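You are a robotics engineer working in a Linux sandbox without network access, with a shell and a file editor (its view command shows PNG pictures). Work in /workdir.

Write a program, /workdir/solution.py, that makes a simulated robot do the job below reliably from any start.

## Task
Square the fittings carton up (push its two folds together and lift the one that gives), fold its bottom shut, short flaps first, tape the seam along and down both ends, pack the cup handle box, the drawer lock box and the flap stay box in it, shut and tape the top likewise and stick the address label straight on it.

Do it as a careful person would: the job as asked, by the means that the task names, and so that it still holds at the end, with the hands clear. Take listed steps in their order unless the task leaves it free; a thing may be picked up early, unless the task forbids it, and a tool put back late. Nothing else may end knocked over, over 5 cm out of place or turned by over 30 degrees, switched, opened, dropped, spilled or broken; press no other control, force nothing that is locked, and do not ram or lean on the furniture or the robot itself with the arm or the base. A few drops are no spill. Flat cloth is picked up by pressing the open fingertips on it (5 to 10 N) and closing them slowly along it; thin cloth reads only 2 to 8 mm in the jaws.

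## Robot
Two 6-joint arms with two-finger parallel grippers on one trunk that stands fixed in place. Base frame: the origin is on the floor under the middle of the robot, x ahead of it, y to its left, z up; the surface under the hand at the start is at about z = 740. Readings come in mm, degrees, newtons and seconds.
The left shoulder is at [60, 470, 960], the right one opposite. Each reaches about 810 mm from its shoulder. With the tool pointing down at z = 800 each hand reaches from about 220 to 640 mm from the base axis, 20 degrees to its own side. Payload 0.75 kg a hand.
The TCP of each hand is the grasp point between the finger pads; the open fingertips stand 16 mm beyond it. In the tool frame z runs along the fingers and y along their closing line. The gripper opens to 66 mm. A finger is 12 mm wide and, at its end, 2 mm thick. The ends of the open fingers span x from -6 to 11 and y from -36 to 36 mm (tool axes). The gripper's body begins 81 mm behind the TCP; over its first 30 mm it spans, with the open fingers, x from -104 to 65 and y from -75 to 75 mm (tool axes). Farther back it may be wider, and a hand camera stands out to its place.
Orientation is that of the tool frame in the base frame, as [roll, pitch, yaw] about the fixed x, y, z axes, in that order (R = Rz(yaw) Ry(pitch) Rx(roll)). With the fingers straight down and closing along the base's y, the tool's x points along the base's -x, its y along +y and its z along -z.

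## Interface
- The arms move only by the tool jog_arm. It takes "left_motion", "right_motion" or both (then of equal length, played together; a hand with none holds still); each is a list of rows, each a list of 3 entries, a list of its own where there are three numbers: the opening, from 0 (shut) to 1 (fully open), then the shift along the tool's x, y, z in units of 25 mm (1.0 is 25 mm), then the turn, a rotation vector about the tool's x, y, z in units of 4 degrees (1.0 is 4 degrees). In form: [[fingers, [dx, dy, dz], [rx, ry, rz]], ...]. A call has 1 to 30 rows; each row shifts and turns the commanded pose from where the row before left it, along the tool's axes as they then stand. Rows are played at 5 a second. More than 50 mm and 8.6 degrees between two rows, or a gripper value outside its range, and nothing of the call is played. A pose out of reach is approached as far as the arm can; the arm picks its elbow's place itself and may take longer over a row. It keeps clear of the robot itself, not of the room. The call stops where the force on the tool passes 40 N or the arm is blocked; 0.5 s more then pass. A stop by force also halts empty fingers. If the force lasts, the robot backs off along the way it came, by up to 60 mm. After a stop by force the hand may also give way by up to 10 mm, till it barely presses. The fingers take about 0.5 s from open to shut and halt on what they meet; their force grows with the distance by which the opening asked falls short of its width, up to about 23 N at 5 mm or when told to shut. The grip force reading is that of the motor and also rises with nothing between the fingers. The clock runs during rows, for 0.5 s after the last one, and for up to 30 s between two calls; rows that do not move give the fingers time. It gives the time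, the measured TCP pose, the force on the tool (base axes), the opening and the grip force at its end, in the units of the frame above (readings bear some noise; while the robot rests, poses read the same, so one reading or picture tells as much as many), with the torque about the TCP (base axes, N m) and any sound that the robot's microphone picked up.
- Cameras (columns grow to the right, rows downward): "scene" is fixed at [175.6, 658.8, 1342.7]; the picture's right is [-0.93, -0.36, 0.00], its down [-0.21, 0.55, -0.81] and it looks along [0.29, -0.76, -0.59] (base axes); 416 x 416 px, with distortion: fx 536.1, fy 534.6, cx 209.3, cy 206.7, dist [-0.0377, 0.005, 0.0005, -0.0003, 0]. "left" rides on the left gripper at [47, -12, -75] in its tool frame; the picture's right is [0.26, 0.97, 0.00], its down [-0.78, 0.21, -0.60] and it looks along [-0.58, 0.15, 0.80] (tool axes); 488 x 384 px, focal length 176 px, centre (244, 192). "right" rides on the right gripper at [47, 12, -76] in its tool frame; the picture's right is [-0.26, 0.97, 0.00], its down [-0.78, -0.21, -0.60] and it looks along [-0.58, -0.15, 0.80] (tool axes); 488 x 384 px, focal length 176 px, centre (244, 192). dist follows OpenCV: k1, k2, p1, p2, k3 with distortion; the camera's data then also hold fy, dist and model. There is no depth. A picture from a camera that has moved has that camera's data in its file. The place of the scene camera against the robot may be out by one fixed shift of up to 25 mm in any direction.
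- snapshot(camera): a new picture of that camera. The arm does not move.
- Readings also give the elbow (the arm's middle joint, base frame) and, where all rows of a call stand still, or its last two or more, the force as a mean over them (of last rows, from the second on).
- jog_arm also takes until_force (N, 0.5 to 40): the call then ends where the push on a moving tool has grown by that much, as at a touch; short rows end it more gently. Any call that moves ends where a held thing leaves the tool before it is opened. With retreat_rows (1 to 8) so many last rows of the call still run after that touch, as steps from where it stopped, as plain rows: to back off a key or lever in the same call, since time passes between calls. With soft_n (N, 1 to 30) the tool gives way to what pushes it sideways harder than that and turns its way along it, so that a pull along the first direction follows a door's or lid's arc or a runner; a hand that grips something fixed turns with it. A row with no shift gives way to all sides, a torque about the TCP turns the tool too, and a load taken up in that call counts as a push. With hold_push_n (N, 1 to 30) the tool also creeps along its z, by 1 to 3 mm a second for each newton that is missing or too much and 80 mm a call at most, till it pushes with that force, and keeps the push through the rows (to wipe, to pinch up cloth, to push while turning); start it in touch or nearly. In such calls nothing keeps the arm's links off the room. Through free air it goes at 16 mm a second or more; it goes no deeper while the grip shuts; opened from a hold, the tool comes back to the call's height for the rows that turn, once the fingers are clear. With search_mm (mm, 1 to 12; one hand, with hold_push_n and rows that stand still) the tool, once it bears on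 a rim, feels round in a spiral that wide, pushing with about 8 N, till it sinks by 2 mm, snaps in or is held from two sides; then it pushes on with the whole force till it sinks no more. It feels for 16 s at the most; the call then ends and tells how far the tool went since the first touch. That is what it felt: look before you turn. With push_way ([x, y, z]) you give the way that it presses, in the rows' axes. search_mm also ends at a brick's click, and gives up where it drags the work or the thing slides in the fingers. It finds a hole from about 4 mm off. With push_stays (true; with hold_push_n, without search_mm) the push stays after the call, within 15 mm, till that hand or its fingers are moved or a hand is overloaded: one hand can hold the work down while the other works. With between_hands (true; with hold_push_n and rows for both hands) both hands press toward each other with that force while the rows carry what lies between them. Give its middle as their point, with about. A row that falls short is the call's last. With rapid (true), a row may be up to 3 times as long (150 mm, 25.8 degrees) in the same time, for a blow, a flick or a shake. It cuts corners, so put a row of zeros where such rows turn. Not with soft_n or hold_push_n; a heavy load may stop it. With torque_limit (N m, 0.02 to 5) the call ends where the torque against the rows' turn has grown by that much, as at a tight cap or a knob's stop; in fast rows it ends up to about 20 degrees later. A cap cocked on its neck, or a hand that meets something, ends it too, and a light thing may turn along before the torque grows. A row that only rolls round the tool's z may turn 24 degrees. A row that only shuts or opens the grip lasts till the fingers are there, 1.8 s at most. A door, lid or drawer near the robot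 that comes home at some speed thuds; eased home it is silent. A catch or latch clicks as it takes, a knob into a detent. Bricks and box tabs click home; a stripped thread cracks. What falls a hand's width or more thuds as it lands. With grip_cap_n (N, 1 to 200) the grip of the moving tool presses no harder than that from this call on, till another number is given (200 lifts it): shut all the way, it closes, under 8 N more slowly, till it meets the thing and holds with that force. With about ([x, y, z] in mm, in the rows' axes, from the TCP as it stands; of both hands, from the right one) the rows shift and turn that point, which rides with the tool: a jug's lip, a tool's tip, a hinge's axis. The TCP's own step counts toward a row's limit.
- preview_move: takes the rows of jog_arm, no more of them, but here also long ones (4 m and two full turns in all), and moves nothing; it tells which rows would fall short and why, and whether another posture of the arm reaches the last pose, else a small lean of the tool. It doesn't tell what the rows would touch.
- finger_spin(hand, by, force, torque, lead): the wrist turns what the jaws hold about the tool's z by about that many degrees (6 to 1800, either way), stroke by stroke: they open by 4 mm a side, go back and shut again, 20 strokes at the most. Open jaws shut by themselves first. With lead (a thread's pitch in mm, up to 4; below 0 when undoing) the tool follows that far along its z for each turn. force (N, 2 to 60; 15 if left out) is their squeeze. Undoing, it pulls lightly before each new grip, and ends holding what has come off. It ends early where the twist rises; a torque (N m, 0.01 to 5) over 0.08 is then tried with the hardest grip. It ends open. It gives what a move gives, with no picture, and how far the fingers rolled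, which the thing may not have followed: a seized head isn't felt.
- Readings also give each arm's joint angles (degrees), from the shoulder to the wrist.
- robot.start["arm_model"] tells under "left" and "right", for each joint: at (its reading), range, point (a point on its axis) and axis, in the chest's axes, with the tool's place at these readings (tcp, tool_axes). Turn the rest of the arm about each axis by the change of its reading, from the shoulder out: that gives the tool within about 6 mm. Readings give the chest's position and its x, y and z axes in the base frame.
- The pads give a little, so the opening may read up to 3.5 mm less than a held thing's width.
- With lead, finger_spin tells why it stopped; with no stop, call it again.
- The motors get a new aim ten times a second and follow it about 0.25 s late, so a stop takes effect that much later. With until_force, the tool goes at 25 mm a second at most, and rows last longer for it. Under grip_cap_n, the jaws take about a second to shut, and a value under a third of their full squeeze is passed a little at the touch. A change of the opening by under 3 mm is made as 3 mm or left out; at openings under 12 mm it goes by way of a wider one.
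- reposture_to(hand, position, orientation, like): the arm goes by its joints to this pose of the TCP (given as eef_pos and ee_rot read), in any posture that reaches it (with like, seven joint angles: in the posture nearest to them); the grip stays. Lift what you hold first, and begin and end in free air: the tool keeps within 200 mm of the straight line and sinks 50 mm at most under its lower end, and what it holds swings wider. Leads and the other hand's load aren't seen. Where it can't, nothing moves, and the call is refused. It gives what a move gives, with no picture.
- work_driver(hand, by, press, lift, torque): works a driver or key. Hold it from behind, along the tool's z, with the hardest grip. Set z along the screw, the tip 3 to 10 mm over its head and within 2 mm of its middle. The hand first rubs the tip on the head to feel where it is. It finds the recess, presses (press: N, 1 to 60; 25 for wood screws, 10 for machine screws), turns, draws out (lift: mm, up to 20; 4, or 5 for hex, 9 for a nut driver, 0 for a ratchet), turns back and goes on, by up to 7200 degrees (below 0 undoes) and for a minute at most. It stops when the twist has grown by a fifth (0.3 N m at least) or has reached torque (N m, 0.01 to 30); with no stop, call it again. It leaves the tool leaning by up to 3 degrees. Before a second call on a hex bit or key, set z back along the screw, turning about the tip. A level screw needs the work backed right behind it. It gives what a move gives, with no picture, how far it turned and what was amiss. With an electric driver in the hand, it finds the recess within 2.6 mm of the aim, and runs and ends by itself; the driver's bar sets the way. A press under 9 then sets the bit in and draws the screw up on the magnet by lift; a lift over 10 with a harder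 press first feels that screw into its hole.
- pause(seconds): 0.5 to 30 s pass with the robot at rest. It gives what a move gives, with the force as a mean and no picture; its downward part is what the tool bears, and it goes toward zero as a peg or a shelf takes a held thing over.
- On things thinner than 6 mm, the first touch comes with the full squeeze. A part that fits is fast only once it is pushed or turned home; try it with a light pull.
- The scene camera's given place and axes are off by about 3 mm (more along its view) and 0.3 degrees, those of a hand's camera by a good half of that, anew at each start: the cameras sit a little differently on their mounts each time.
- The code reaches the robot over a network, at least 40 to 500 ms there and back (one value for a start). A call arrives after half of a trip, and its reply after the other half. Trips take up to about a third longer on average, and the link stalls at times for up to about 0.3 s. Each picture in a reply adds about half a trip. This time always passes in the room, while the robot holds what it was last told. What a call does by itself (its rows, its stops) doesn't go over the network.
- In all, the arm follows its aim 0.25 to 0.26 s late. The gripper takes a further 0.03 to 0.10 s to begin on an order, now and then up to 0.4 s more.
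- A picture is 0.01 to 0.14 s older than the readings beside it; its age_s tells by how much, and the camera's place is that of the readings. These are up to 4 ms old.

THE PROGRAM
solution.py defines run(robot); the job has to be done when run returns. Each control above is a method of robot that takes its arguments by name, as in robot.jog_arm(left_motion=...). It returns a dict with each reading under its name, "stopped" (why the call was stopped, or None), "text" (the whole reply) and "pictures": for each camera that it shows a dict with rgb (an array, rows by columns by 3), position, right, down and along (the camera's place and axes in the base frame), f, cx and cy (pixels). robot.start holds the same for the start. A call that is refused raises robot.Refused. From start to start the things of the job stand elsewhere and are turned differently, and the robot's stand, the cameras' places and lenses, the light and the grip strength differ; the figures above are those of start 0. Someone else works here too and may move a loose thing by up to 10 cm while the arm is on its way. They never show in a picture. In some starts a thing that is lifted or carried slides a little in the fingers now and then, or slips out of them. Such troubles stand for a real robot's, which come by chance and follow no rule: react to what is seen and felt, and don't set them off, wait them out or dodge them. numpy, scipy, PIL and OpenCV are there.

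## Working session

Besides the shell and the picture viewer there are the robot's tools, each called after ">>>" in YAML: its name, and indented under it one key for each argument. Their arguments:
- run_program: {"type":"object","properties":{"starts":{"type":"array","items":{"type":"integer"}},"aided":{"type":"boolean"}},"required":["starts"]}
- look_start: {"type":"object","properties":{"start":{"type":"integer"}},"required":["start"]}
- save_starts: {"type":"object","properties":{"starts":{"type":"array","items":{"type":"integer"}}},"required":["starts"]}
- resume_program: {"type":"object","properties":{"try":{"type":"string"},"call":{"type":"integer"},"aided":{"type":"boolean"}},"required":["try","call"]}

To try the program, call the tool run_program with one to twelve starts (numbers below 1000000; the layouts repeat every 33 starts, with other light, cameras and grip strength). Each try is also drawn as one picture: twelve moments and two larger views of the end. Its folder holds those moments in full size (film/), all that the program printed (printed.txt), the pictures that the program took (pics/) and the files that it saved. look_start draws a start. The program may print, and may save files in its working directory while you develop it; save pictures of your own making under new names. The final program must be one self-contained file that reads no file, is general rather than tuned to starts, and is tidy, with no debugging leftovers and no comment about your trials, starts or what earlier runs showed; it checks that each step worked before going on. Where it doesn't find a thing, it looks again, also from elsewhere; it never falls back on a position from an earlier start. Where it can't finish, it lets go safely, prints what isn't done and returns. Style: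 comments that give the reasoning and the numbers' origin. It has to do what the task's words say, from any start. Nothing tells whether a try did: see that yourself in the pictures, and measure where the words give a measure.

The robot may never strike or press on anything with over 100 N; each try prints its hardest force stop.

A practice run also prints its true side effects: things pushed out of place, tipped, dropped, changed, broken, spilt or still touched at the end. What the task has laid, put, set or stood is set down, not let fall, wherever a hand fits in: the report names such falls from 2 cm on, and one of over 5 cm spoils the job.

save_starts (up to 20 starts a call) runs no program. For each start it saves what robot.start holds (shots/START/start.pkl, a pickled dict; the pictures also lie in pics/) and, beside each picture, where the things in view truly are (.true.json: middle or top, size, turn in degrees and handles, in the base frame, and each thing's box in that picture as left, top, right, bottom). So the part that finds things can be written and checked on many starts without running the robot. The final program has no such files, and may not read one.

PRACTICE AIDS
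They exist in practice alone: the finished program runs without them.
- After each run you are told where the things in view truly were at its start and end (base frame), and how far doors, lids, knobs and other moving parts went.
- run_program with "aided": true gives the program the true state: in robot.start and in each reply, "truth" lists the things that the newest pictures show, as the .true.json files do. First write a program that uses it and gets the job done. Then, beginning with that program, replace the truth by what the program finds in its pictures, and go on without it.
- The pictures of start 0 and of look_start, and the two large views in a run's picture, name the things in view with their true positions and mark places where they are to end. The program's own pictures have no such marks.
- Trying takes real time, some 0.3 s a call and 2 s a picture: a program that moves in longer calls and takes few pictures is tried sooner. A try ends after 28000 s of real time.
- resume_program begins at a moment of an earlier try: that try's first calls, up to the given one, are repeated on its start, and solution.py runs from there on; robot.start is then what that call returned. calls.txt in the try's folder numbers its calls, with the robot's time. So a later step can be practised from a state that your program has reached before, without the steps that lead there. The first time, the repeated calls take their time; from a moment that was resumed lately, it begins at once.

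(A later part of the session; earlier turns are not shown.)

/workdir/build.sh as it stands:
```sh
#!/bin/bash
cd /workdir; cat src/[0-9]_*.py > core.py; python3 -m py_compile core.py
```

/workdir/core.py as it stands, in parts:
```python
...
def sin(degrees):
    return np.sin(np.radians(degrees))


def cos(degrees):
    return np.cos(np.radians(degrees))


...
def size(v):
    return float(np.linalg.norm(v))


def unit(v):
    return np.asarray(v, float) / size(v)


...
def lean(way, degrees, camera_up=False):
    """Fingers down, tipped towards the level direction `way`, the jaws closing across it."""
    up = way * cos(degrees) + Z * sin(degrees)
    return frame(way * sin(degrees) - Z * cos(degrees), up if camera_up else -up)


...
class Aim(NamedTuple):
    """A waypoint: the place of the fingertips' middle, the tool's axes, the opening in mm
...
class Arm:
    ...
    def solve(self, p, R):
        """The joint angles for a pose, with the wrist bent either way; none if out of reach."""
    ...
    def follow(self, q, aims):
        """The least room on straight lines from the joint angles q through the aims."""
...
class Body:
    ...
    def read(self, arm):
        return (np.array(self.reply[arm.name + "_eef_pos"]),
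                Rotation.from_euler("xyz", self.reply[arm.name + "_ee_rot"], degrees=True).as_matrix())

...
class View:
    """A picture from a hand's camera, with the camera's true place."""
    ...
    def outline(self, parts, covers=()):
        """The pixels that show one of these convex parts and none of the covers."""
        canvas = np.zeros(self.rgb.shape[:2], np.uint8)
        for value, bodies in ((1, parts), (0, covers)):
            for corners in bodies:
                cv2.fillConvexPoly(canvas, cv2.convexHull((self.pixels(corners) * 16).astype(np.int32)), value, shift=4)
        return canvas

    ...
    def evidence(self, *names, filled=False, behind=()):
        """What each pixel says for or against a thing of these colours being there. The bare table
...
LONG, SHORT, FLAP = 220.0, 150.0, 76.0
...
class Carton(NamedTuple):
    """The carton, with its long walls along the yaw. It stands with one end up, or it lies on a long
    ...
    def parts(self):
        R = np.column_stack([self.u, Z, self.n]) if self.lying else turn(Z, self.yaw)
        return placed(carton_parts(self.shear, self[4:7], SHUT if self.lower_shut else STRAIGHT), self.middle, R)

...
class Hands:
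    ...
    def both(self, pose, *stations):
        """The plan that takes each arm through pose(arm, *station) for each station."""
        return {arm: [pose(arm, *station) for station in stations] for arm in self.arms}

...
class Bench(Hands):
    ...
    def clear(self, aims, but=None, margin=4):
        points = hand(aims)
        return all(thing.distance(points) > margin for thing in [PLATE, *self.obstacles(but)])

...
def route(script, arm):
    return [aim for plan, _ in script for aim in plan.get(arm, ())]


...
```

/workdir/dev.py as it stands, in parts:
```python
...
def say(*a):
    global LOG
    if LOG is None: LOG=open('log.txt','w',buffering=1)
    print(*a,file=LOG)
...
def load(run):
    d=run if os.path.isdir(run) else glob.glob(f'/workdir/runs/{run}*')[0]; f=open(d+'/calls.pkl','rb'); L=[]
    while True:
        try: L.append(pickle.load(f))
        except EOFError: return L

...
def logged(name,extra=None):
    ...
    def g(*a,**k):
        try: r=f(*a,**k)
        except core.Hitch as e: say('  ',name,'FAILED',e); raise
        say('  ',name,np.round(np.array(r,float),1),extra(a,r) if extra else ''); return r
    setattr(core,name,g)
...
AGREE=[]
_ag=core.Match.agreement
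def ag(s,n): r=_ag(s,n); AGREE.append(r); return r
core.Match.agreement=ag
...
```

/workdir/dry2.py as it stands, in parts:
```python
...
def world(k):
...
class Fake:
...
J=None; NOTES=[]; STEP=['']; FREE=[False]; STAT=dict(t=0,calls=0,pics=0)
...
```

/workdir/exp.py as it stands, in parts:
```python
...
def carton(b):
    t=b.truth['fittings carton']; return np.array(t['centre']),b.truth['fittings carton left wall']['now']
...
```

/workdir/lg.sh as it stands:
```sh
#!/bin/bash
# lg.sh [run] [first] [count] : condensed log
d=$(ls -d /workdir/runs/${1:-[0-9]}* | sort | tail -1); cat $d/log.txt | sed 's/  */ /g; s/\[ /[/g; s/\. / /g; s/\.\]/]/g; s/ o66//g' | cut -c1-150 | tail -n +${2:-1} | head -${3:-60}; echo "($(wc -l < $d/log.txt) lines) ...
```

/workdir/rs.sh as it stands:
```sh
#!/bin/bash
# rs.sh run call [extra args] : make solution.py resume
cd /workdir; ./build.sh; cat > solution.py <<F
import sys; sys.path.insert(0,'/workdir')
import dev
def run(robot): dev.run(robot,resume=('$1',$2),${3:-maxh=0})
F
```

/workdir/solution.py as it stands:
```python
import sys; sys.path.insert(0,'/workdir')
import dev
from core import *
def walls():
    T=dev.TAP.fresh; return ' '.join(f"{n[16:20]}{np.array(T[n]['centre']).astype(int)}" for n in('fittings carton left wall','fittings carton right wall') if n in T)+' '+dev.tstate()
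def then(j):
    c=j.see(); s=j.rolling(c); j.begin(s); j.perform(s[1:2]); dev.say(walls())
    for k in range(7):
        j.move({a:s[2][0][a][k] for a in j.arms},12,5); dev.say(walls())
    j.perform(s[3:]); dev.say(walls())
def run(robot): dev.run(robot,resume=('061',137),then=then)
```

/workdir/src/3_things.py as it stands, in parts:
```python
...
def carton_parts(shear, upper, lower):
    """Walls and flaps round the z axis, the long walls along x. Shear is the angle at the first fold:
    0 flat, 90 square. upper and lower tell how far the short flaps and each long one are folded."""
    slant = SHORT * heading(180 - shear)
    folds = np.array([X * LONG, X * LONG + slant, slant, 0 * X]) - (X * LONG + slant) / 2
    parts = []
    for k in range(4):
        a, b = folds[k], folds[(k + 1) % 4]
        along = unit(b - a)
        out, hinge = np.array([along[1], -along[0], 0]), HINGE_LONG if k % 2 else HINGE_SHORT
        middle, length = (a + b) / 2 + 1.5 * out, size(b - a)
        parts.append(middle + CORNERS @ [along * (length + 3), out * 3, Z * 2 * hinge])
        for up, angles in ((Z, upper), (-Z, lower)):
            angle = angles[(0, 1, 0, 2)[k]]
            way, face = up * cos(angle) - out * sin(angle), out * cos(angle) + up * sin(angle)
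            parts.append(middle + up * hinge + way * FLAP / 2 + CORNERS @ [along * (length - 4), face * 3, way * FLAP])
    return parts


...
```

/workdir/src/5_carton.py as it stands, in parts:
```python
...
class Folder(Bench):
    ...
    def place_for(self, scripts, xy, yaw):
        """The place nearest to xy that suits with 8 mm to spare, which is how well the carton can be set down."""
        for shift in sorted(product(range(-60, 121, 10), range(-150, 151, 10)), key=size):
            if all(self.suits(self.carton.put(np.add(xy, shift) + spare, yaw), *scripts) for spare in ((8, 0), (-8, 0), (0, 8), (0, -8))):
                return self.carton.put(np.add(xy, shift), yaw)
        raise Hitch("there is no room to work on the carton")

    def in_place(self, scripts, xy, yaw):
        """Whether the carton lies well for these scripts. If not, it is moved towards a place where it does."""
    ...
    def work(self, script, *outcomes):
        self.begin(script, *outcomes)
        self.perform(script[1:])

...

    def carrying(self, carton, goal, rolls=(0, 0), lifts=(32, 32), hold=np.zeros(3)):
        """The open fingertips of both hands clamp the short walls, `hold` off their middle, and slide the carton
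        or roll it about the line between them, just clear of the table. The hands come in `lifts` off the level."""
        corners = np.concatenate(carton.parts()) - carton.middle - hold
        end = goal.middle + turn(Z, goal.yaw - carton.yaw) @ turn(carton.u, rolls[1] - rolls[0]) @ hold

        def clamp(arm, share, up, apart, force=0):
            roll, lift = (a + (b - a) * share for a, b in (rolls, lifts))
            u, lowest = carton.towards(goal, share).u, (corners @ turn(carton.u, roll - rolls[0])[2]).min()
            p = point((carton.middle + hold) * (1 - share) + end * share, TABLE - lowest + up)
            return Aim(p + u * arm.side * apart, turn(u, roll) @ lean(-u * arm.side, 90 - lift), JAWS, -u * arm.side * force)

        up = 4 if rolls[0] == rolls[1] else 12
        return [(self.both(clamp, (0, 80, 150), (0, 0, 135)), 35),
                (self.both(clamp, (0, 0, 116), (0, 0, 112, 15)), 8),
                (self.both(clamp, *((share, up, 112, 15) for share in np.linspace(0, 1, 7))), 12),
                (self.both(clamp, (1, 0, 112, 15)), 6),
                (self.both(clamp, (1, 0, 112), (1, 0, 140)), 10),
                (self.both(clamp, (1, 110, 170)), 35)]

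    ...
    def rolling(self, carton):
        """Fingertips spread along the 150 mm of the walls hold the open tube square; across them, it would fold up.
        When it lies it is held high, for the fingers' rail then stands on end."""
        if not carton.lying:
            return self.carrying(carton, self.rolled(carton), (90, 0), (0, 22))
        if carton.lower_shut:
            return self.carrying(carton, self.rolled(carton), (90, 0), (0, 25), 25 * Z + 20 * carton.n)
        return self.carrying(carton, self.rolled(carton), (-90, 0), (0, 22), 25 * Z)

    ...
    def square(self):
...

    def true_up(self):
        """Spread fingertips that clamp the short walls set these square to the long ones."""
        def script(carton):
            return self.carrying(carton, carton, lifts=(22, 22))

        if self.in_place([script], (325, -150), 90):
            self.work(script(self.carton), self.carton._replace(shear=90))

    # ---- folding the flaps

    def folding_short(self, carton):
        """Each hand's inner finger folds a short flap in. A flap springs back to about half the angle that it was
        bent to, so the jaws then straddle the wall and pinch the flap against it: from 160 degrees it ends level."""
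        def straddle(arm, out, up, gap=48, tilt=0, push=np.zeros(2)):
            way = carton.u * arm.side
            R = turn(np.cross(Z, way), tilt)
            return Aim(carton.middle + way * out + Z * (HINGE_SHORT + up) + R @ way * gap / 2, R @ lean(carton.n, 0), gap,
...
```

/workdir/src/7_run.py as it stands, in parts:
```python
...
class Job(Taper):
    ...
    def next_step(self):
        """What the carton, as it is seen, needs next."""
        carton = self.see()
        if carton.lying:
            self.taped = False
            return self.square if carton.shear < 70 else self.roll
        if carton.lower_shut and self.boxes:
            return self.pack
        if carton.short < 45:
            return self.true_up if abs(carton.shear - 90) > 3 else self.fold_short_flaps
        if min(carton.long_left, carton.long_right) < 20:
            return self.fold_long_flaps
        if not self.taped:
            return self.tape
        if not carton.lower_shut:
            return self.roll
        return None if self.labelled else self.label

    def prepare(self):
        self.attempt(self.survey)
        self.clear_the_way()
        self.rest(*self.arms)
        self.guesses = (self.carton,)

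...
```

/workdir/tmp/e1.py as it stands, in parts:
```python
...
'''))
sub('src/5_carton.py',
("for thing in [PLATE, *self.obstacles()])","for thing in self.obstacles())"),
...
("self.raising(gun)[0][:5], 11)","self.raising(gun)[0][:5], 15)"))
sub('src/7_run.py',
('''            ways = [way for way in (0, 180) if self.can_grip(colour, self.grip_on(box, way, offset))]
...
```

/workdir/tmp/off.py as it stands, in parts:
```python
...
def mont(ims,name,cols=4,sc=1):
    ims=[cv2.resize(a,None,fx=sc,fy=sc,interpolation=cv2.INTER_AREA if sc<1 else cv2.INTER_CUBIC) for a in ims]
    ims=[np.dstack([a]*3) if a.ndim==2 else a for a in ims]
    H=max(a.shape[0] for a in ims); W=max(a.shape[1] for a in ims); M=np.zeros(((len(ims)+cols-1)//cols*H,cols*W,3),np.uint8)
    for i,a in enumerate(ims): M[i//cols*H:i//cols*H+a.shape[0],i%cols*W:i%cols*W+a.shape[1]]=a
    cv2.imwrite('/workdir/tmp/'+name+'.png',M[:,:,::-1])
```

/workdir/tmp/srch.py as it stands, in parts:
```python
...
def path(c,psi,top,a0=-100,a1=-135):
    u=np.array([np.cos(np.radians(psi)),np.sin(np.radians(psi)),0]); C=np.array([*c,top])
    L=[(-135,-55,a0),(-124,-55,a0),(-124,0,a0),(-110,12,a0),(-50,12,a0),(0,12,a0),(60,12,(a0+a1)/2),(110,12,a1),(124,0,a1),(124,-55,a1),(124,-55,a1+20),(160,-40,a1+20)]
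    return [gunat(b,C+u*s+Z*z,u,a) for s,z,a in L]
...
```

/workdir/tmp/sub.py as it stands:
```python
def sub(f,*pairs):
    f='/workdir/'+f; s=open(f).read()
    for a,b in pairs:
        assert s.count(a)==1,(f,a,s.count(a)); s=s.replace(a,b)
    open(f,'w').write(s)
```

>>> resume_program:
  try: "061_start30"
  call: 137
  aided: true

```text
start 30: the program ran to its end; ended at 235 s after 19 calls; force stops 0; side effects: none; picture: runs/063_start30/film.png
truly, at the start (base frame, mm): fittings carton middle [380.0, -155.0, 742.0], turned -90.0 degrees; cup handle box middle [278.0, 141.0, 761.0], turned -115.0 degrees; fittings carton inside top [335.0, -155.0, 818.0], turned -90.0 degrees; drawer lock box middle [369.0, 248.0, 760.0], turned -100.0 degrees; flap stay box middle [473.0, 21.0, 757.0], turned 179.0 degrees; address label middle [505.0, 140.0, 815.0], turned -90.0 degrees; fittings carton left bottom flap middle [295.0, -120.0, 748.0], turned to 0.0 degrees (shut 90.0, open 0.0); fittings carton left wall middle [380.0, -120.0, 748.0], turned to 2.0 degrees (shut 90.0, open 0.0); fittings carton front bottom flap middle [291.0, -155.0, 742.0], turned to 0.0 degrees (shut 90.0, open 0.0); fittings carton left top flap middle [465.0, -120.0, 748.0], turned to 0.0 degrees (shut 90.0, open 0.0); fittings carton front top flap middle [469.0, -155.0, 742.0], turned to 0.0 degrees (shut 90.0, open 0.0); fittings carton back bottom flap middle [291.0, -305.0, 751.0], turned to 0.0 degrees (shut 90.0, open 0.0); fittings carton back wall middle [380.0, -305.0, 751.0], turned to 178.0 degrees (shut 90.0, open 0.0); label feeder middle [531.0, 140.0, 777.0], turned -90.0 degrees; fittings carton right bottom flap middle [295.0,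 -340.0, 744.0], turned to -0.0 degrees (shut 90.0, open 0.0); fittings carton right wall middle [380.0, -340.0, 744.0], turned to 2.0 degrees (shut 90.0, open 0.0)
truly, at the end (base frame, mm): fittings carton middle [349.0, -264.0, 742.0], turned -22.0 degrees; cup handle box middle [273.0, 231.0, 761.0], turned -90.0 degrees; drawer lock box middle [369.0, 248.0, 760.0], turned -100.0 degrees; flap stay box middle [484.0, 277.0, 757.0], turned 1.0 degrees; address label middle [505.0, 140.0, 815.0], turned -90.0 degrees; fittings carton back bottom flap middle [374.0, -370.0, 882.0], turned to -0.7 degrees (shut 90.0, open 0.0); fittings carton back wall middle [407.0, -288.0, 882.0], turned to 114.8 degrees (shut 90.0, open 0.0); fittings carton back top flap middle [441.0, -206.0, 882.0], turned to 0.1 degrees (shut 90.0, open 0.0); fittings carton left bottom flap middle [243.0, -313.0, 813.0], turned to 0.0 degrees (shut 90.0, open 0.0); fittings carton left wall middle [275.0, -234.0, 813.0], turned to 65.2 degrees (shut 90.0, open 0.0); fittings carton left top flap middle [306.0, -156.0, 813.0], turned to 0.1 degrees (shut 90.0, open 0.0); fittings carton front bottom flap middle [316.0, -347.0, 743.0], turned to 1.3 degrees (shut 90.0, open 0.0); red tape gun middle [404.0, -566.0, 769.0], turned 10.0 degrees; label feeder middle [531.0, 140.0, 777.0], turned -90.0 degrees; leaflet middle [739.0, -230.0, 873.0], turned -90.0 degrees
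truly, parts that move: fittings carton left bottom flap turns from 90 (shut) to 0 (open) degrees: 0 at the start, 0 to 0 on the way, 0 at the end; fittings carton left wall turns from 90 (shut) to 0 (open) degrees: 2 at the start, 2 to 90.2 on the way, 65.2 at the end; fittings carton front bottom flap turns from 90 (shut) to 0 (open) degrees: 0 at the start, 0 to 1.3 on the way, 1.3 at the end; fittings carton left top flap turns from 90 (shut) to 0 (open) degrees: 0 at the start, 0 to 0.1 on the way, 0.1 at the end; fittings carton front top flap turns from 90 (shut) to 0 (open) degrees: 0 at the start, 0 to 0 on the way, 0 at the end; fittings carton back bottom flap turns from 90 (shut) to 0 (open) degrees: 0 at the start, -0.7 to 0 on the way, -0.7 at the end; fittings carton back wall turns from 90 (shut) to 0 (open) degrees: 178 at the start, 89.8 to 178 on the way, 114.8 at the end; fittings carton right bottom flap turns from 90 (shut) to 0 (open) degrees: -0 at the start, -0 to 0.1 on the way, 0 at the end
```

```bash
cd /workdir && ./lg.sh
```

```text
#138 t208 l [329 -19 999] e[-3 -3 4] F[-1 3 -1] | r [327 -258 999] e[-1 0 -2] F[-1 0 -1]
 find_carton [331.7 -178.1 88.3 81.8 0 0 0 1 0 ] agree 0.98 backW=98 leftW=82 rightW=82
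#143 t218 l [336 -43 842] e[-2 3 -9] F[-1 2 2] | r [328 -313 842] e[-2 2 -1] F[-1 0 2]
 still_there 1.0 agree 0.99 [-0.8 -0.2 1.3]
#146 t220 l [335 -66 842] e[2 1 3] F[-1 17 1] | r [328 -290 842] e[1 -2 -2] F[1 -14 -2]
left[338 -66 819] righ[331 -289 819] backW=90 leftW=90 rightW=90
#147 t221 l [335 -66 854] e[2 1 1] F[2 9 -4] | r [328 -290 854] e[2 -2 0] F[0 -13 -4]
left[338 -66 829] righ[332 -289 832] backW=90 leftW=90 rightW=90
#148 t222 l [339 -66 883] e[3 2 0] F[3 10 -4] | r [333 -290 883] e[0 -2 0] F[1 -12 -3]
left[335 -65 858] righ[328 -289 862] backW=91 leftW=89 rightW=89
#149 t224 l [342 -66 904] e[3 1 -1] F[3 10 -4] | r [338 -290 904] e[0 -2 -2] F[2 -13 -3]
left[332 -66 880] righ[328 -289 883] backW=91 leftW=89 rightW=89
#150 t226 l [346 -66 914] e[2 1 -1] F[2 10 -3] | r [343 -290 914] e[0 -3 -1] F[2 -13 -3]
left[328 -66 894] righ[328 -289 896] backW=91 leftW=89 rightW=89
#151 t227 l [349 -66 913] e[0 0 0] F[0 12 -2] | r [347 -290 913] e[3 -5 -1] F[0 -14 -2]
left[325 -67 899] righ[331 -291 900] in[306 -176 938] -88 backW=92 leftW=88 rightW=88
#152 t229 l [353 -66 901] e[-25 -17 11] F[-2 3 0] | r [352 -290 901] e[-9 13 1] F[0 0 0]
left[306 -115 880] righ[508 -211 879] backW=122 leftW=58 rightW=58
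#153 t230 l [357 -66 878] e[-24 -17 9] F[-2 2 1] | r [357 -290 878] e[-10 12 0] F[-2 0 0]
left[305 -129 875] righ[507 -223 874] backW=125 leftW=55 rightW=55
#154 t232 l [357 -66 866] e[-25 -18 10] F[-2 2 2] | r [357 -290 866] e[-10 12 0] F[-2 0 2]
#155 t233 l [357 -38 866] e[-2 -1 -1] F[2 -2 -2] | r [357 -318 866] e[-1 -1 -1] F[-2 0 1]
#156 t235 l [357 -8 976] e[-2 1 -2] F[0 -2 -2] | r [357 -348 976] e[-1 -1 -3] F[1 1 -2]
left[275 -234 813] righ[482 -318 811] in[332 -306 818] -22 backB=-1 backW=115 frontB=1 leftW=65 rightW=65
(24 lines)
```

```bash
cd /workdir && python3 - <<'E'
import dev,numpy as np
L=dev.load('063')
for n,name,k,r in L:
    if 146<=n<=153:
        print(n,np.delete(r['left_joint angles'],2).round(),np.delete(r['right_joint angles'],2).round(),r['left_torque'],r['right_torque'],len(k['left_motion']),r.get('heard'))
E
```

```text
146 [ 49.  51.  98. -49. -67. -72.] [ -9.  42. 134. -95. -90. -86.] [-0.15, -0.01, 0.0] [0.29, -0.04, -0.02] 5 None
147 [ 49.  50.  98. -49. -67. -71.] [ -9.  39. 135. -95. -90. -84.] [-0.28, 0.02, 0.07] [0.32, -0.02, 0.02] 2 None
148 [ 50.  44. 102. -45. -62. -56.] [ -9.  32. 139. -92. -89. -65.] [-0.17, -0.08, 0.01] [0.33, 0.02, 0.02] 5 None
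149 [ 51.  39. 104. -43. -56. -41.] [ -9.  24. 141. -90. -86. -46.] [0.06, -0.07, -0.08] [-0.04, 0.0, 0.06] 5 None
150 [ 52.  35. 104. -45. -49. -23.] [ -8.  18. 142. -90. -82. -26.] [0.05, -0.03, -0.09] [0.01, 0.01, 0.09] 5 None
151 [ 52.  33. 103. -51. -43.  -3.] [ -8.  15. 140. -92. -78.  -6.] [0.1, -0.03, -0.17] [0.03, 0.02, 0.05] 5 None
152 [ 53.  33.  99. -61. -40.  21.] [ -3.  15. 138. -97. -74.  13.] [-0.04, 0.07, -0.01] [0.03, 0.0, 0.01] 5 None
153 [ 52.  37.  95. -73. -40.  45.] [  -2.   19.  133. -103.  -73.   30.] [0.04, -0.01, 0.06] [0.11, 0.05, -0.02] 5 None
```

```bash
cd /workdir && grep -h "clamp" runs/022*/solution.py runs/023*/solution.py runs/025*/solution.py runs/04[678]*/solution.py | cut -c1-260; grep -n "def quarter\|def roll\|def slide\|def flip" -A9 exp.py | cut -c1-220 | head -40
```

```text
    both=lambda L,**k: b.move(**{h:[clamp_pose(h,*a) for a in L] for h in HANDS},**k)
    both=lambda L,**k: b.move(**{h:[clamp_pose(h,*a) for a in L] for h in HANDS},quiet=True,**k)
    b.move(left=clamp2('left',S+Z*60,88,0,15,230)); b.repost('left',*clamp2('left',S+Z*60,88,0,15,230),-1)
    both(b,clamp2,[(S,88,0,15,135),(S,88,0,15,112)],v=20)
    both(b,clamp2,[(S,88,0,15,100)],v=6)
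    both(b,clamp2,[(S+Z*25,88,0,15,100)]+[(S+(T-S)*k/6+Z*25,88+47*k/6,0,15,100) for k in range(1,7)]+[(T+Z*6,135,0,15,100)],v=12,w=4)
    both(b,clamp2,[(T,135,0,15,100)],v=3); b.snap('scene'); b.show()
    both(b,clamp2,[(T,135,0,15,125)],v=8); b.show()
    both(b,clamp2,[(T+Z*130,135,0,15,170)],quiet=True); b.snap('scene'); b.show()
        return clamp2(h,c+Z*dz,psi,ang,lam,gap)+(1.0,hdg(psi)*SG[h]*f)
103:def roller(b,C,u):
104-    p,R=b.pose('right'); g,Rr=b.mem['gr']; Rg=R@Rr.T; r=p+Rg@(ROLLER-g); t=b.truth['red tape gun']; n=np.cross(u,Z); B=np.array([u,n,Z])
105-    d=unit(np.array(t['centre'])-t['handles'][0]); d0=Rg@hdg(10.3); ax=np.cross(d0,d); Rt=Rot.from_rotvec(ax).as_matrix()@Rg
106-    rt=np.array(t['centre'])+Rt@(ROLLER-np.array([93.4,17,0]))
107-    al=lambda Rg:np.degrees(np.arctan2(Rg[2,0],Rg[:,0]@u))
108-    say('   roller by hand',(B@(r-C)).round(1),'al %.1f'%al(Rg),' by truth',(B@(rt-C)).round(),'al %.1f'%al(Rt))
109-def put_gun(b,H=np.array([400,-620,769.]),yaw=10):
110-    hd=hdg(yaw); side=np.cross(Z,hd); g,Rr=b.mem['gr']; Rg=np.column_stack([hd,side,Z]); G=H+Rg@g; R=Rg@Rr
111-    P=H+hd*248; P[2]=740; sw=lambda an,dz=0:(P+rot(side,an)@(G-P)+Z*dz,rot(side,an)@R)
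112-    b.move(right=[gunat(b,[450,-400,900],hdg(90),-90),gunat(b,[440,-480,800],hdg(30),-90),gunat(b,[480,-540,790],hdg(330),-80),(sw(60,30)[0]-hd*50,sw(60)[1])],w=6)
--
137:def slide(b,c0,psi0,c1,psi1,z=868,F=12):
138-    c0=np.r_[c0,z]; c1=np.r_[c1,z+4]
139-    b.repost('left',*clamp2('left',c0+Z*80,psi0,0,32,150),-1); b.repost('right',*clamp2('right',c0+Z*80,psi0,0,32,150),1)
140-    both(b,CP,[(c0,psi0,0,32,135)]); b.trim(); both(b,CP,[(c0,psi0,0,32,118),(c0,psi0,0,32,114,F)],v=8)
141-    both(b,CP,[(c0+(c1-c0)*t,psi0+(psi1-psi0)*t,0,l,113,F) for t,l in ((.25,20),(.5,10),(.75,10),(1,10))],v=15,w=4)
142-    both(b,CP,[(c1,psi1,0,10,113),(c1,psi1,0,10,140)],v=10); b.snap('scene'); b.show()
143:def roll(b,W,a,off,a0,a1,to,lam1=15,F=15,low=-54):
144-    """W wall centre, a: unit vector to the top flaps, off: clamp point offset"""
145-    m=np.cross(Y,a); K=np.array([a*i+m*j-off for i in (127,low) for j in (77,-77)]); c0=W+off; L=[]; lam0=0 if a0 else 15
146-    for t in np.linspace(0,1,7):
147-        Q=rot(Y,(a1-a0)*t); c=c0+(np.r_[to,0]+Q@off-c0)*t; c[2]=740-(K@Q.T)[:,2].min()+12; L.append((c,90,a0+(a1-a0)*t,lam0+(lam1-lam0)*t))
148-    both(b,CP,[(c0,90,a0,lam0,140)]); b.trim(); both(b,CP,[(c0,90,a0,lam0,116),(c0,90,a0,lam0,112,F)],v=8)
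149-    both(b,CP,[x+(112,F) for x in L],v=12,w=5); e=(L[-1][0]-Z*12,)+L[-1][1:]
150-    both(b,CP,[e+(112,F)],v=6); b.show(); both(b,CP,[e+(112,),e+(140,)],v=10); b.snap('scene'); b.show()
151-BOX={'cup handle box':(100,55,42),'drawer lock box':(85,52,40),'flap stay box':(90,45,35)}
152-def pack(b,name,c,psi,uu,nn,e,lam,zf,roll=0):
```

```bash
cd /workdir && sed -n '/def run/,$p' runs/022*/solution.py | tail -12 | cut -c1-240; sed -n '/def run/,$p' runs/023*/solution.py | cut -c1-240; grep -h "roll(\|slide(" runs/048*/solution.py | cut -c1-240
```

```text
    for a in ((125,15,14),(112,7,28),(100,1,38),(90,0,40,0),(84,0,40,-10)): go(a,v=8,w=4)
    b.move(left=(b.aim['left'][0]+[0,40,60],None),right=(b.aim['right'][0]+[0,-40,20],None)); b.show()
    b.snap('scene')
    c,th=carton(b); c=c+Z*75
    both=lambda L,**k: b.move(**{h:[clamp_pose(h,*a) for a in L] for h in HANDS},**k)
    both([(c+Z*30,0,25,150)]); both([(c,0,15,135)],v=15); both([(c,0,15,102)],v=5,hold=2); b.show()
    both([(c+Z*90,0,15,102)],v=12); b.show()
    S=np.array([340,-150,867.])
    both([(S+Z*40,a,15,102) for a in range(0,91,15)],v=12,w=4); b.show()
    both([(S,90,15,102)],v=6); b.show()
    both([(S,90,15,145)],v=8); b.show(); b.snap('scene')
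    both([(S+Z*100,60,15,170),(S+Z*200,0,50,170)]); b.snap('scene'); b.show()
def run(robot):
    b=Bot(robot,'022',47)
    both=lambda L,**k: b.move(**{h:[clamp_pose(h,*a) for a in L] for h in HANDS},quiet=True,**k)
    S=np.array([342,-148,870.])
    both([(S,0,20,150)])
    for T in (0.5,5,25):
        both([(S,0,15,100)],v=6); b.show(); b.pause(T); both([(S,0,15,135)],v=6,hold=3); say('held',T); b.show()
    b.pause(10); b.show()
    both([(S+Z*60,0,15,150),(S+Z*180,0,15,150)])
    R=frame(-Z,-Y)
    b.move(right=([470,-290,1080],frame(X,Z),0.0),left=([380,-140,1100],lean(-Y,54+36)),hold=3); b.snap('left')
    b.move(right=([470,-290,1080],frame(X,-Y),0.0),hold=3); b.snap('left')
    b.move(right=([470,-290,1080],frame(X,-Y),1.0),hold=3); b.snap('left')
    slide(b,c[:2],psi,(310,-150),90)
    roll(b,np.r_[c[:2],866],-Z,0*Z,90,0,(310,-150))
    roll(b,W,X,Z*25+X*20,90,0,(300,-20),lam1=25)
```

```bash
cd /workdir
python3 - <<'E'
import sys; sys.path.insert(0,'tmp')
from sub import sub
sub('src/5_carton.py',
("(90, 0), (0, 22))","(90, 0), (0, 12))"),("(90, 0), (0, 25), 25","(90, 0), (0, 12), 25"),("(-90, 0), (0, 22), 25","(-90, 0), (0, 12), 25"),("lifts=(22, 22)","lifts=(12, 12)"))
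E
./build.sh; python3 dry2.py 30 0 1 4 6 7 10 13
```

```text
30 ok {'t': 874, 'calls': 309, 'pics': 114, 'rep': 13} cpu 6
   !! roll: left hits plate  @[256. -16. 893.]
0 ok {'t': 934, 'calls': 330, 'pics': 120, 'rep': 15} cpu 6
   !! roll: left hits plate  @[256. -16. 893.]
1 ok {'t': 890, 'calls': 319, 'pics': 117, 'rep': 12} cpu 6
   !! roll: left hits plate  @[256. -16. 893.]
4 ok {'t': 899, 'calls': 321, 'pics': 114, 'rep': 12} cpu 6
   !! roll: left hits plate  @[256. -16. 893.]
6 ok {'t': 836, 'calls': 297, 'pics': 111, 'rep': 12} cpu 5
   !! roll: left hits plate  @[256. -16. 893.]
7 ok {'t': 923, 'calls': 332, 'pics': 117, 'rep': 12} cpu 6
   !! roll: left hits plate  @[256. -16. 893.]
park: the flap stay box is still in the way
10 FAILED {'t': 113, 'calls': 50, 'pics': 21, 'rep': 0} cpu 4
13 ok {'t': 853, 'calls': 303, 'pics': 110, 'rep': 13} cpu 6
   !! roll: left hits plate  @[266. -16. 893.]
```

```bash
cd /workdir && python3 - <<'E'
import sys; sys.path.insert(0,'tmp')
from sub import sub
s=open('src/5_carton.py').read()
a=s.index('    def true_up(self):'); b=s.index('    # ---- folding the flaps')
s=s[:a]+'''    def truing(self, carton):
        """Fingers astride the two sharp corners of the standing tube push these together, 12 degrees past square."""
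        def corner(arm, off, out=0, up=0):
            diagonal = carton.u * (LONG + SHORT * sin(off)) + carton.n * SHORT * cos(off) * (1 if carton.shear < 90 else -1)
            way = unit(diagonal) * arm.side
            return Aim(carton.middle + way * (size(diagonal) / 2 - 10 + out) + Z * (28 + up), lean(-way, 62), 30)

        off = abs(carton.shear - 90)
        return [(self.both(corner, (off, 50, 90), (off, 35)), 35),
                (self.both(corner, (off,), (-12,), (0, 10)), 6),
                (self.both(corner, (0, 35), (0, 60, 100)), 30)]

    def true_up(self):
        if self.in_place([self.truing], (335, -150), 90):
            self.work(self.truing(self.carton), self.carton._replace(shear=90))

'''+s[b:]
open('src/5_carton.py','w').write(s)
sub('src/5_carton.py',("lifts=(32, 32)","lifts=(32, 10)"),
("The hands come in `lifts` off the level.\"\"\"","The hands come in `lifts` off the level;\n        from about 15 degrees on they hold far less well.\"\"\""))
sub('src/7_run.py',("abs(carton.shear - 90) > 3","abs(carton.shear - 90) > 4"))
E
./rs.sh 061 137 "maxh=0,stop=('tape',)"; cat > tmp/t1.py <<'E'
import sys; sys.path.insert(0,'/workdir'); sys.argv=['x']
import dry2; from dry2 import *
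dry2.WORLD=world(30); J=dry2.J=Job(Fake()); J.prepare()
for sh in (70,100,120):
    J.carton=Carton(330,-150,90,sh); print(J.place_for([J.truing],(335,-150),90))
E
python3 tmp/t1.py
```

```text
Traceback (most recent call last):
  File "/workdir/tmp/t1.py", line 5, in <module>
    J.carton=Carton(330,-150,90,sh); print(J.place_for([J.truing],(335,-150),90))
                                           ~~~~~~~~~~~^^^^^^^^^^^^^^^^^^^^^^^^^^
  File "/workdir/core.py", line 1109, in place_for
    raise Hitch("there is no room to work on the carton")
core.Hitch: there is no room to work on the carton
```

>>> resume_program:
  try: "061_start30"
  call: 137
  aided: true

```text
start 30: the program ran to its end; ended at 244 s after 21 calls; force stops 0; side effects: none; picture: runs/064_start30/film.png
truly, at the start (base frame, mm): fittings carton middle [380.0, -155.0, 742.0], turned -90.0 degrees; cup handle box middle [278.0, 141.0, 761.0], turned -115.0 degrees; fittings carton inside top [335.0, -155.0, 818.0], turned -90.0 degrees; drawer lock box middle [369.0, 248.0, 760.0], turned -100.0 degrees; flap stay box middle [473.0, 21.0, 757.0], turned 179.0 degrees; address label middle [505.0, 140.0, 815.0], turned -90.0 degrees; fittings carton left bottom flap middle [295.0, -120.0, 748.0], turned to 0.0 degrees (shut 90.0, open 0.0); fittings carton left wall middle [380.0, -120.0, 748.0], turned to 2.0 degrees (shut 90.0, open 0.0); fittings carton front bottom flap middle [291.0, -155.0, 742.0], turned to 0.0 degrees (shut 90.0, open 0.0); fittings carton left top flap middle [465.0, -120.0, 748.0], turned to 0.0 degrees (shut 90.0, open 0.0); fittings carton front top flap middle [469.0, -155.0, 742.0], turned to 0.0 degrees (shut 90.0, open 0.0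); fittings carton back bottom flap middle [291.0, -305.0, 751.0], turned to 0.0 degrees (shut 90.0, open 0.0); fittings carton back wall middle [380.0, -305.0, 751.0], turned to 178.0 degrees (shut 90.0, open 0.0); label feeder middle [531.0, 140.0, 777.0], turned -90.0 degrees; fittings carton right bottom flap middle [295.0, -340.0, 744.0], turned to -0.0 degrees (shut 90.0, open 0.0); fittings carton right wall middle [380.0, -340.0, 744.0], turned to 2.0 degrees (shut 90.0, open 0.0)
truly, at the end (base frame, mm): fittings carton middle [254.0, -178.0, 866.0], turned -87.0 degrees; cup handle box middle [273.0, 231.0, 761.0], turned -90.0 degrees; fittings carton inside top [331.0, -174.0, 911.0], turned -87.0 degrees; drawer lock box middle [369.0, 248.0, 760.0], turned -100.0 degrees; flap stay box middle [484.0, 277.0, 757.0], turned 1.0 degrees; address label middle [505.0, 140.0, 815.0], turned -90.0 degrees; fittings carton front bottom flap middle [254.0, -178.0, 955.0], turned to 0.2 degrees (shut 90.0, open 0.0); fittings carton left bottom flap middle [325.0, -67.0, 951.0], turned to 0.0 degrees (shut 90.0, open 0.0); fittings carton right bottom flap middle [337.0, -291.0, 951.0], turned to 0.0 degrees (shut 90.0, open 0.0); fittings carton back bottom flap middle [408.0, -180.0, 955.0], turned to 0.0 degrees (shut 90.0, open 0.0); fittings carton left wall middle [325.0, -67.0, 866.0], turned to 86.2 degrees (shut 90.0, open 0.0); fittings carton right wall middle [337.0, -291.0, 866.0], turned to 86.2 degrees (shut 90.0, open 0.0); fittings carton back wall middle [408.0, -180.0, 866.0], turned to 93.8 degrees (shut 90.0, open 0.0); fittings carton front top flap middle [255.0, -178.0, 778.0], turned to 0.9 degrees (shut 90.0, open 0.0); fittings carton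 left top flap middle [325.0, -67.0, 782.0], turned to 0.0 degrees (shut 90.0, open 0.0); fittings carton right top flap middle [337.0, -291.0, 782.0], turned to -0.4 degrees (shut 90.0, open 0.0)
truly, parts that move: fittings carton left bottom flap turns from 90 (shut) to 0 (open) degrees: 0 at the start, 0 to 0 on the way, 0 at the end; fittings carton left wall turns from 90 (shut) to 0 (open) degrees: 2 at the start, 2 to 90.2 on the way, 86.2 at the end; fittings carton front bottom flap turns from 90 (shut) to 0 (open) degrees: 0 at the start, 0 to 0.2 on the way, 0.2 at the end; fittings carton left top flap turns from 90 (shut) to 0 (open) degrees: 0 at the start, 0 to 0 on the way, 0 at the end; fittings carton front top flap turns from 90 (shut) to 0 (open) degrees: 0 at the start, 0 to 0.9 on the way, 0.9 at the end; fittings carton back bottom flap turns from 90 (shut) to 0 (open) degrees: 0 at the start, 0 to 0 on the way, 0 at the end; fittings carton back wall turns from 90 (shut) to 0 (open) degrees: 178 at the start, 89.9 to 178 on the way, 93.8 at the end; fittings carton right bottom flap turns from 90 (shut) to 0 (open) degrees: -0 at the start, -0 to 0.1 on the way, 0 at the end
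true up: the carton has been moved
```

```bash
cd /workdir && ./lg.sh
```

```text
== CP 137 t206
#138 t208 l [329 -19 999] e[-3 -3 4] F[-1 3 -1] | r [327 -258 999] e[-1 0 -2] F[-1 0 -1]
 find_carton [331.7 -178.1 88.3 81.8 0 0 0 1 0 ] agree 0.98 backW=98 leftW=82 rightW=82
== STEP roll
#143 t218 l [336 -43 842] e[-2 3 -9] F[-1 2 2] | r [328 -313 842] e[-2 1 -1] F[-1 0 2]
 still_there 1.0 agree 0.99 [-0.8 0 1.3]
#146 t220 l [335 -66 842] e[2 1 3] F[-2 18 1] | r [328 -290 842] e[2 -2 -1] F[2 -15 -1]
#147 t226 l [357 -66 878] e[-5 -2 1] F[-4 17 1] | r [357 -290 878] e[3 -6 -2] F[0 -15 1]
#148 t227 l [357 -66 866] e[-5 -2 4] F[-2 16 3] | r [357 -290 866] e[3 -6 -1] F[-1 -14 3]
#149 t228 l [357 -38 866] e[-3 -1 0] F[2 -3 -2] | r [357 -318 866] e[0 1 -1] F[-2 1 1]
#150 t230 l [357 -8 976] e[-2 1 1] F[3 -2 -2] | r [357 -348 976] e[-1 1 -1] F[-1 1 -2]
== CP 150 t230
#151 t232 l [332 -58 1096] e[-5 0 -1] F[-2 3 -2] | r [332 -298 1096] e[-1 0 -2] F[0 1 -2]
 find_carton [331.2 -179.3 92.9 94.1 0 0 0 0 0 ] agree 0.96 in[331 -174 911] -87 backW=94 leftW=86 rightW=86
== STEP true_up
#156 t242 r [254 -183 1037] e[0 -1 -6] F[-1 -2 -1] o40
#157 t244 r [254 -183 1007] e[-2 -1 -4] F[0 0 1] o40
 still_there 0.0 agree 0.91 [12.5 1.7 6.1]
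== HITCH Hitch('the carton has been moved')
== stopped
(20 lines)
```

```bash
cd /workdir && python3 - <<'E'
s=open('/workdir/dev.py').read()
s=s.replace("def ag(s,n): r=_ag(s,n); AGREE.append(r); return r","""LASTM=[]
def ag(s,n): r=_ag(s,n); AGREE.append(r); LASTM[:]=[s,n]; return r
def overlay(name):
    if not LASTM or not TAP: return
    m,n=LASTM; ims=[]
    for v,l in list(zip(m.views,m.layers))[:4]:
        a=v.rgb[:,:,::-1].copy(); cv2.drawContours(a,cv2.findContours(v.outline(*m.shape(n)),cv2.RETR_LIST,cv2.CHAIN_APPROX_NONE)[0],-1,(0,255,0),1)
        ims.append(np.vstack([a[::1],cv2.cvtColor(((l+1)*127).astype(np.uint8),cv2.COLOR_GRAY2BGR)]))
    cv2.imwrite(f'my/ov_{TAP.n:03d}_{name}.jpg',np.hstack(ims)); LASTM.clear()""")
s=s.replace("say('  ',name,'FAILED',e); raise","say('  ',name,'FAILED',e,AGREE[-1:]); overlay(name); raise")
s=s.replace("extra(a,r) if extra else ''); return r","extra(a,r) if extra else ''); overlay(name); return r")
open('/workdir/dev.py','w').write(s)
E
cat tmp/off.py | head -40
```

```text
"""offline helpers"""
import sys; sys.path.insert(0,'/workdir')
import dev, core, numpy as np, cv2, time, pickle, glob, json
from core import *
class Stub:
    def __init__(s,start): s.start=start
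def replay(run,upto=10**9):
    """body, list of (n,view,truth)"""
    L=dev.load(run); b=Body(Stub(L[0][3])); out=[]; T={}
    for n,name,k,r in L:
        if n>upto: break
        for t in r.get('truth') or []: T[t['name']]=t
        if 'left_eef_pos' in r: b.reply=r
        for cam,pic in (r.get('pictures') or {}).items():
            if cam!='scene':
                a=b.left if cam=='left' else b.right
                v=View(pic,a,b); v.n=n; v.truth=dict(T); v.fresh={t['name']:t for t in r.get('truth') or []}; out.append(v)
    return b,out
def mont(ims,name,cols=4,sc=1):
    ims=[cv2.resize(a,None,fx=sc,fy=sc,interpolation=cv2.INTER_AREA if sc<1 else cv2.INTER_CUBIC) for a in ims]
    ims=[np.dstack([a]*3) if a.ndim==2 else a for a in ims]
    H=max(a.shape[0] for a in ims); W=max(a.shape[1] for a in ims); M=np.zeros(((len(ims)+cols-1)//cols*H,cols*W,3),np.uint8)
    for i,a in enumerate(ims): M[i//cols*H:i//cols*H+a.shape[0],i%cols*W:i%cols*W+a.shape[1]]=a
    cv2.imwrite('/workdir/tmp/'+name+'.png',M[:,:,::-1])
```

```bash
cd /workdir && cat >> tmp/off.py <<'E'
def views(run,cp=None,cprun=None):
    """views of a run by call number, with the calibration of a checkpoint"""
    fs=sorted(glob.glob(f'/workdir/runs/{cprun or run}*/cp/{cp or "*"}.pkl')); job=pickle.load(open(fs[0],'rb')); b=job.body; out={}; T={}
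    for n,name,k,r in dev.load(run):
        for t in r.get('truth') or []: T[t['name']]=t
        if 'left_eef_pos' in r: b.reply=r
        if name=='snapshot':
            cam=k['camera']
            if cam!='scene':
                v=View(r['pictures'][cam],b.left if cam=='left' else b.right,b); v.truth=dict(T); out[n]=v
    return job,out
def over(v,parts,covers=(),col=(0,255,0),a=None):
    a=v.rgb.copy() if a is None else a; cv2.drawContours(a,cv2.findContours(v.outline(parts,covers),cv2.RETR_LIST,cv2.CHAIN_APPROX_NONE)[0],-1,col,1); return a
def lay(l): return ((np.clip(l,-1,1)+1)*127).astype(np.uint8)
E
python3 - <<'E'
import sys; sys.path.insert(0,'/workdir/tmp')
from off import *
j,V=views('064'); c=Carton(331.2,-179.3,92.9,94.1)
mont([over(V[n],c.parts()) for n in (152,153,158)]+[lay(V[n].evidence('card')) for n in (152,153,158)],'m',3,0.8)
E
```

```text
(no output)
```

View /workdir/tmp/m.png

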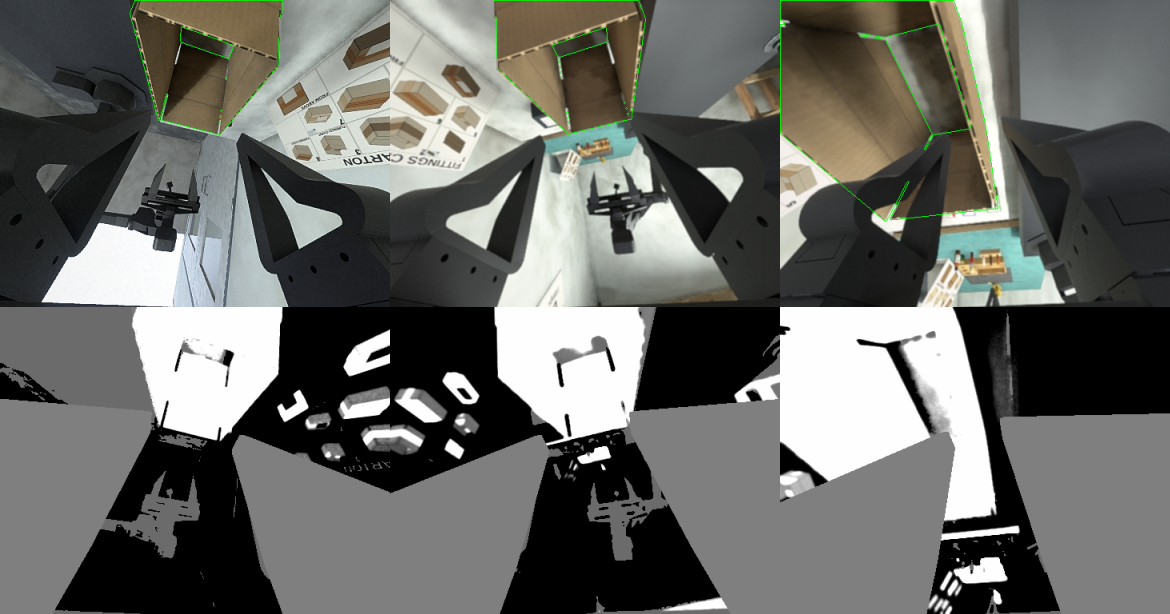

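```bash
cd /workdir && python3 - <<'E'
import sys; sys.path.insert(0,'tmp')
from sub import sub
sub('src/3_things.py',("    parts = []\n    for k in range(4):","    parts = [folds]   # what is seen through the tube takes on its colour, so it counts as closed\n    for k in range(4):"))
sub('src/7_run.py',("abs(carton.shear - 90) > 4","abs(carton.shear - 90) > 7"))
E
./build.sh; cat > tmp/t1.py <<'E'
import sys; sys.path.insert(0,'/workdir'); sys.argv=['x']
import dry2; from dry2 import *
dry2.WORLD=world(30); J=dry2.J=Job(Fake()); J.prepare()
for sh in (70,100,120):
  for yaw in (60,90,120):
    c=Carton(345,-150,yaw,sh); s=J.truing(c)
    print(sh,yaw,[(J.clear(route(s,a)),[round(max(a.follow(q,route(s,a)[1:]),-99)) for q in a.solve(*route(s,a)[0][:2])]) for a in J.arms])
E
python3 tmp/t1.py
```

```text
70 60 [(True, []), (False, [11, 11])]
70 90 [(True, [-99, -99]), (False, [4, 6])]
70 120 [(True, [28, 28]), (True, [30, 20])]
100 60 [(True, [20, 20]), (True, [32, 20])]
100 90 [(False, [6, 6]), (True, [17, -4])]
100 120 [(False, [28, 28]), (True, [])]
120 60 [(True, [20, 20]), (True, [29, 20])]
120 90 [(False, [-99, 0]), (True, [17, -4])]
120 120 [(False, [28, 28]), (True, [])]
```

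```bash
cd /workdir && python3 - <<'E'
import sys; sys.path.insert(0,'tmp')
from sub import sub
sub('src/5_carton.py',("[self.truing], (335, -150), 90)","[self.truing], (345, -150), 120 if self.carton.shear < 90 else 60)"))
E
./rs.sh 064 150 "maxh=0,stop=('tape',)"
```

```text
(no output)
```

>>> resume_program:
  try: "064_start30"
  call: 150
  aided: true

```text
start 30: the program ran to its end; ended at 377 s after 91 calls; force stops 0; side effects: none; picture: runs/065_start30/film.png
truly, at the start (base frame, mm): fittings carton middle [380.0, -155.0, 742.0], turned -90.0 degrees; cup handle box middle [278.0, 141.0, 761.0], turned -115.0 degrees; fittings carton inside top [335.0, -155.0, 818.0], turned -90.0 degrees; drawer lock box middle [369.0, 248.0, 760.0], turned -100.0 degrees; flap stay box middle [473.0, 21.0, 757.0], turned 179.0 degrees; address label middle [505.0, 140.0, 815.0], turned -90.0 degrees; fittings carton left bottom flap middle [295.0, -120.0, 748.0], turned to 0.0 degrees (shut 90.0, open 0.0); fittings carton left wall middle [380.0, -120.0, 748.0], turned to 2.0 degrees (shut 90.0, open 0.0); fittings carton front bottom flap middle [291.0, -155.0, 742.0], turned to 0.0 degrees (shut 90.0, open 0.0); fittings carton left top flap middle [465.0, -120.0, 748.0], turned to 0.0 degrees (shut 90.0, open 0.0); fittings carton front top flap middle [469.0, -155.0, 742.0], turned to 0.0 degrees (shut 90.0, open 0.0); fittings carton back bottom flap middle [291.0, -305.0, 751.0], turned to 0.0 degrees (shut 90.0, open 0.0); fittings carton back wall middle [380.0, -305.0, 751.0], turned to 178.0 degrees (shut 90.0, open 0.0); label feeder middle [531.0, 140.0, 777.0], turned -90.0 degrees; fittings carton right bottom flap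 middle [295.0, -340.0, 744.0], turned to -0.0 degrees (shut 90.0, open 0.0); fittings carton right wall middle [380.0, -340.0, 744.0], turned to 2.0 degrees (shut 90.0, open 0.0)
truly, at the end (base frame, mm): fittings carton middle [300.0, -172.0, 866.0], turned -46.0 degrees; cup handle box middle [273.0, 231.0, 761.0], turned -90.0 degrees; fittings carton inside top [355.0, -118.0, 911.0], turned -46.0 degrees; drawer lock box middle [369.0, 248.0, 760.0], turned -100.0 degrees; flap stay box middle [484.0, 277.0, 757.0], turned 1.0 degrees; address label middle [505.0, 140.0, 815.0], turned -90.0 degrees; fittings carton right bottom flap middle [410.0, -172.0, 914.0], turned to 89.5 degrees (shut 90.0, open 0.0); fittings carton left bottom flap middle [305.0, -69.0, 914.0], turned to 88.5 degrees (shut 90.0, open 0.0); fittings carton back bottom flap middle [394.0, -88.0, 943.0], turned to 46.7 degrees (shut 90.0, open 0.0); fittings carton front bottom flap middle [320.0, -153.0, 943.0], turned to 46.3 degrees (shut 90.0, open 0.0); fittings carton right wall middle [435.0, -200.0, 866.0], turned to 87.8 degrees (shut 90.0, open 0.0); fittings carton left wall middle [279.0, -40.0, 866.0], turned to 87.8 degrees (shut 90.0, open 0.0); fittings carton back wall middle [414.0, -69.0, 866.0], turned to 92.2 degrees (shut 90.0, open 0.0); fittings carton right top flap middle [435.0, -201.0, 782.0], turned to -0.4 degrees (shut 90.0, open 0.0); fittings carton left top flap middle [279.0, -40.0, 782.0], turned to 0.0 degrees (shut 90.0, open 0.0); fittings carton front top flap middle [301.0, -171.0, 778.0], turned to 2.1 degrees (shut 90.0, open 0.0)
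truly, parts that move: fittings carton left bottom flap turns from 90 (shut) to 0 (open) degrees: 0 at the start, 0 to 154.9 on the way, 88.5 at the end; fittings carton left wall turns from 90 (shut) to 0 (open) degrees: 2 at the start, 2 to 93.1 on the way, 87.8 at the end; fittings carton front bottom flap turns from 90 (shut) to 0 (open) degrees: 0 at the start, -1.5 to 90.3 on the way, 46.3 at the end; fittings carton left top flap turns from 90 (shut) to 0 (open) degrees: 0 at the start, 0 to 0 on the way, 0 at the end; fittings carton front top flap turns from 90 (shut) to 0 (open) degrees: 0 at the start, 0 to 2.6 on the way, 2.1 at the end; fittings carton back bottom flap turns from 90 (shut) to 0 (open) degrees: 0 at the start, -1.6 to 90.3 on the way, 46.7 at the end; fittings carton back wall turns from 90 (shut) to 0 (open) degrees: 178 at the start, 86.9 to 178 on the way, 92.2 at the end; fittings carton right bottom flap turns from 90 (shut) to 0 (open) degrees: -0 at the start, -0 to 158.4 on the way, 89.5 at the end
```

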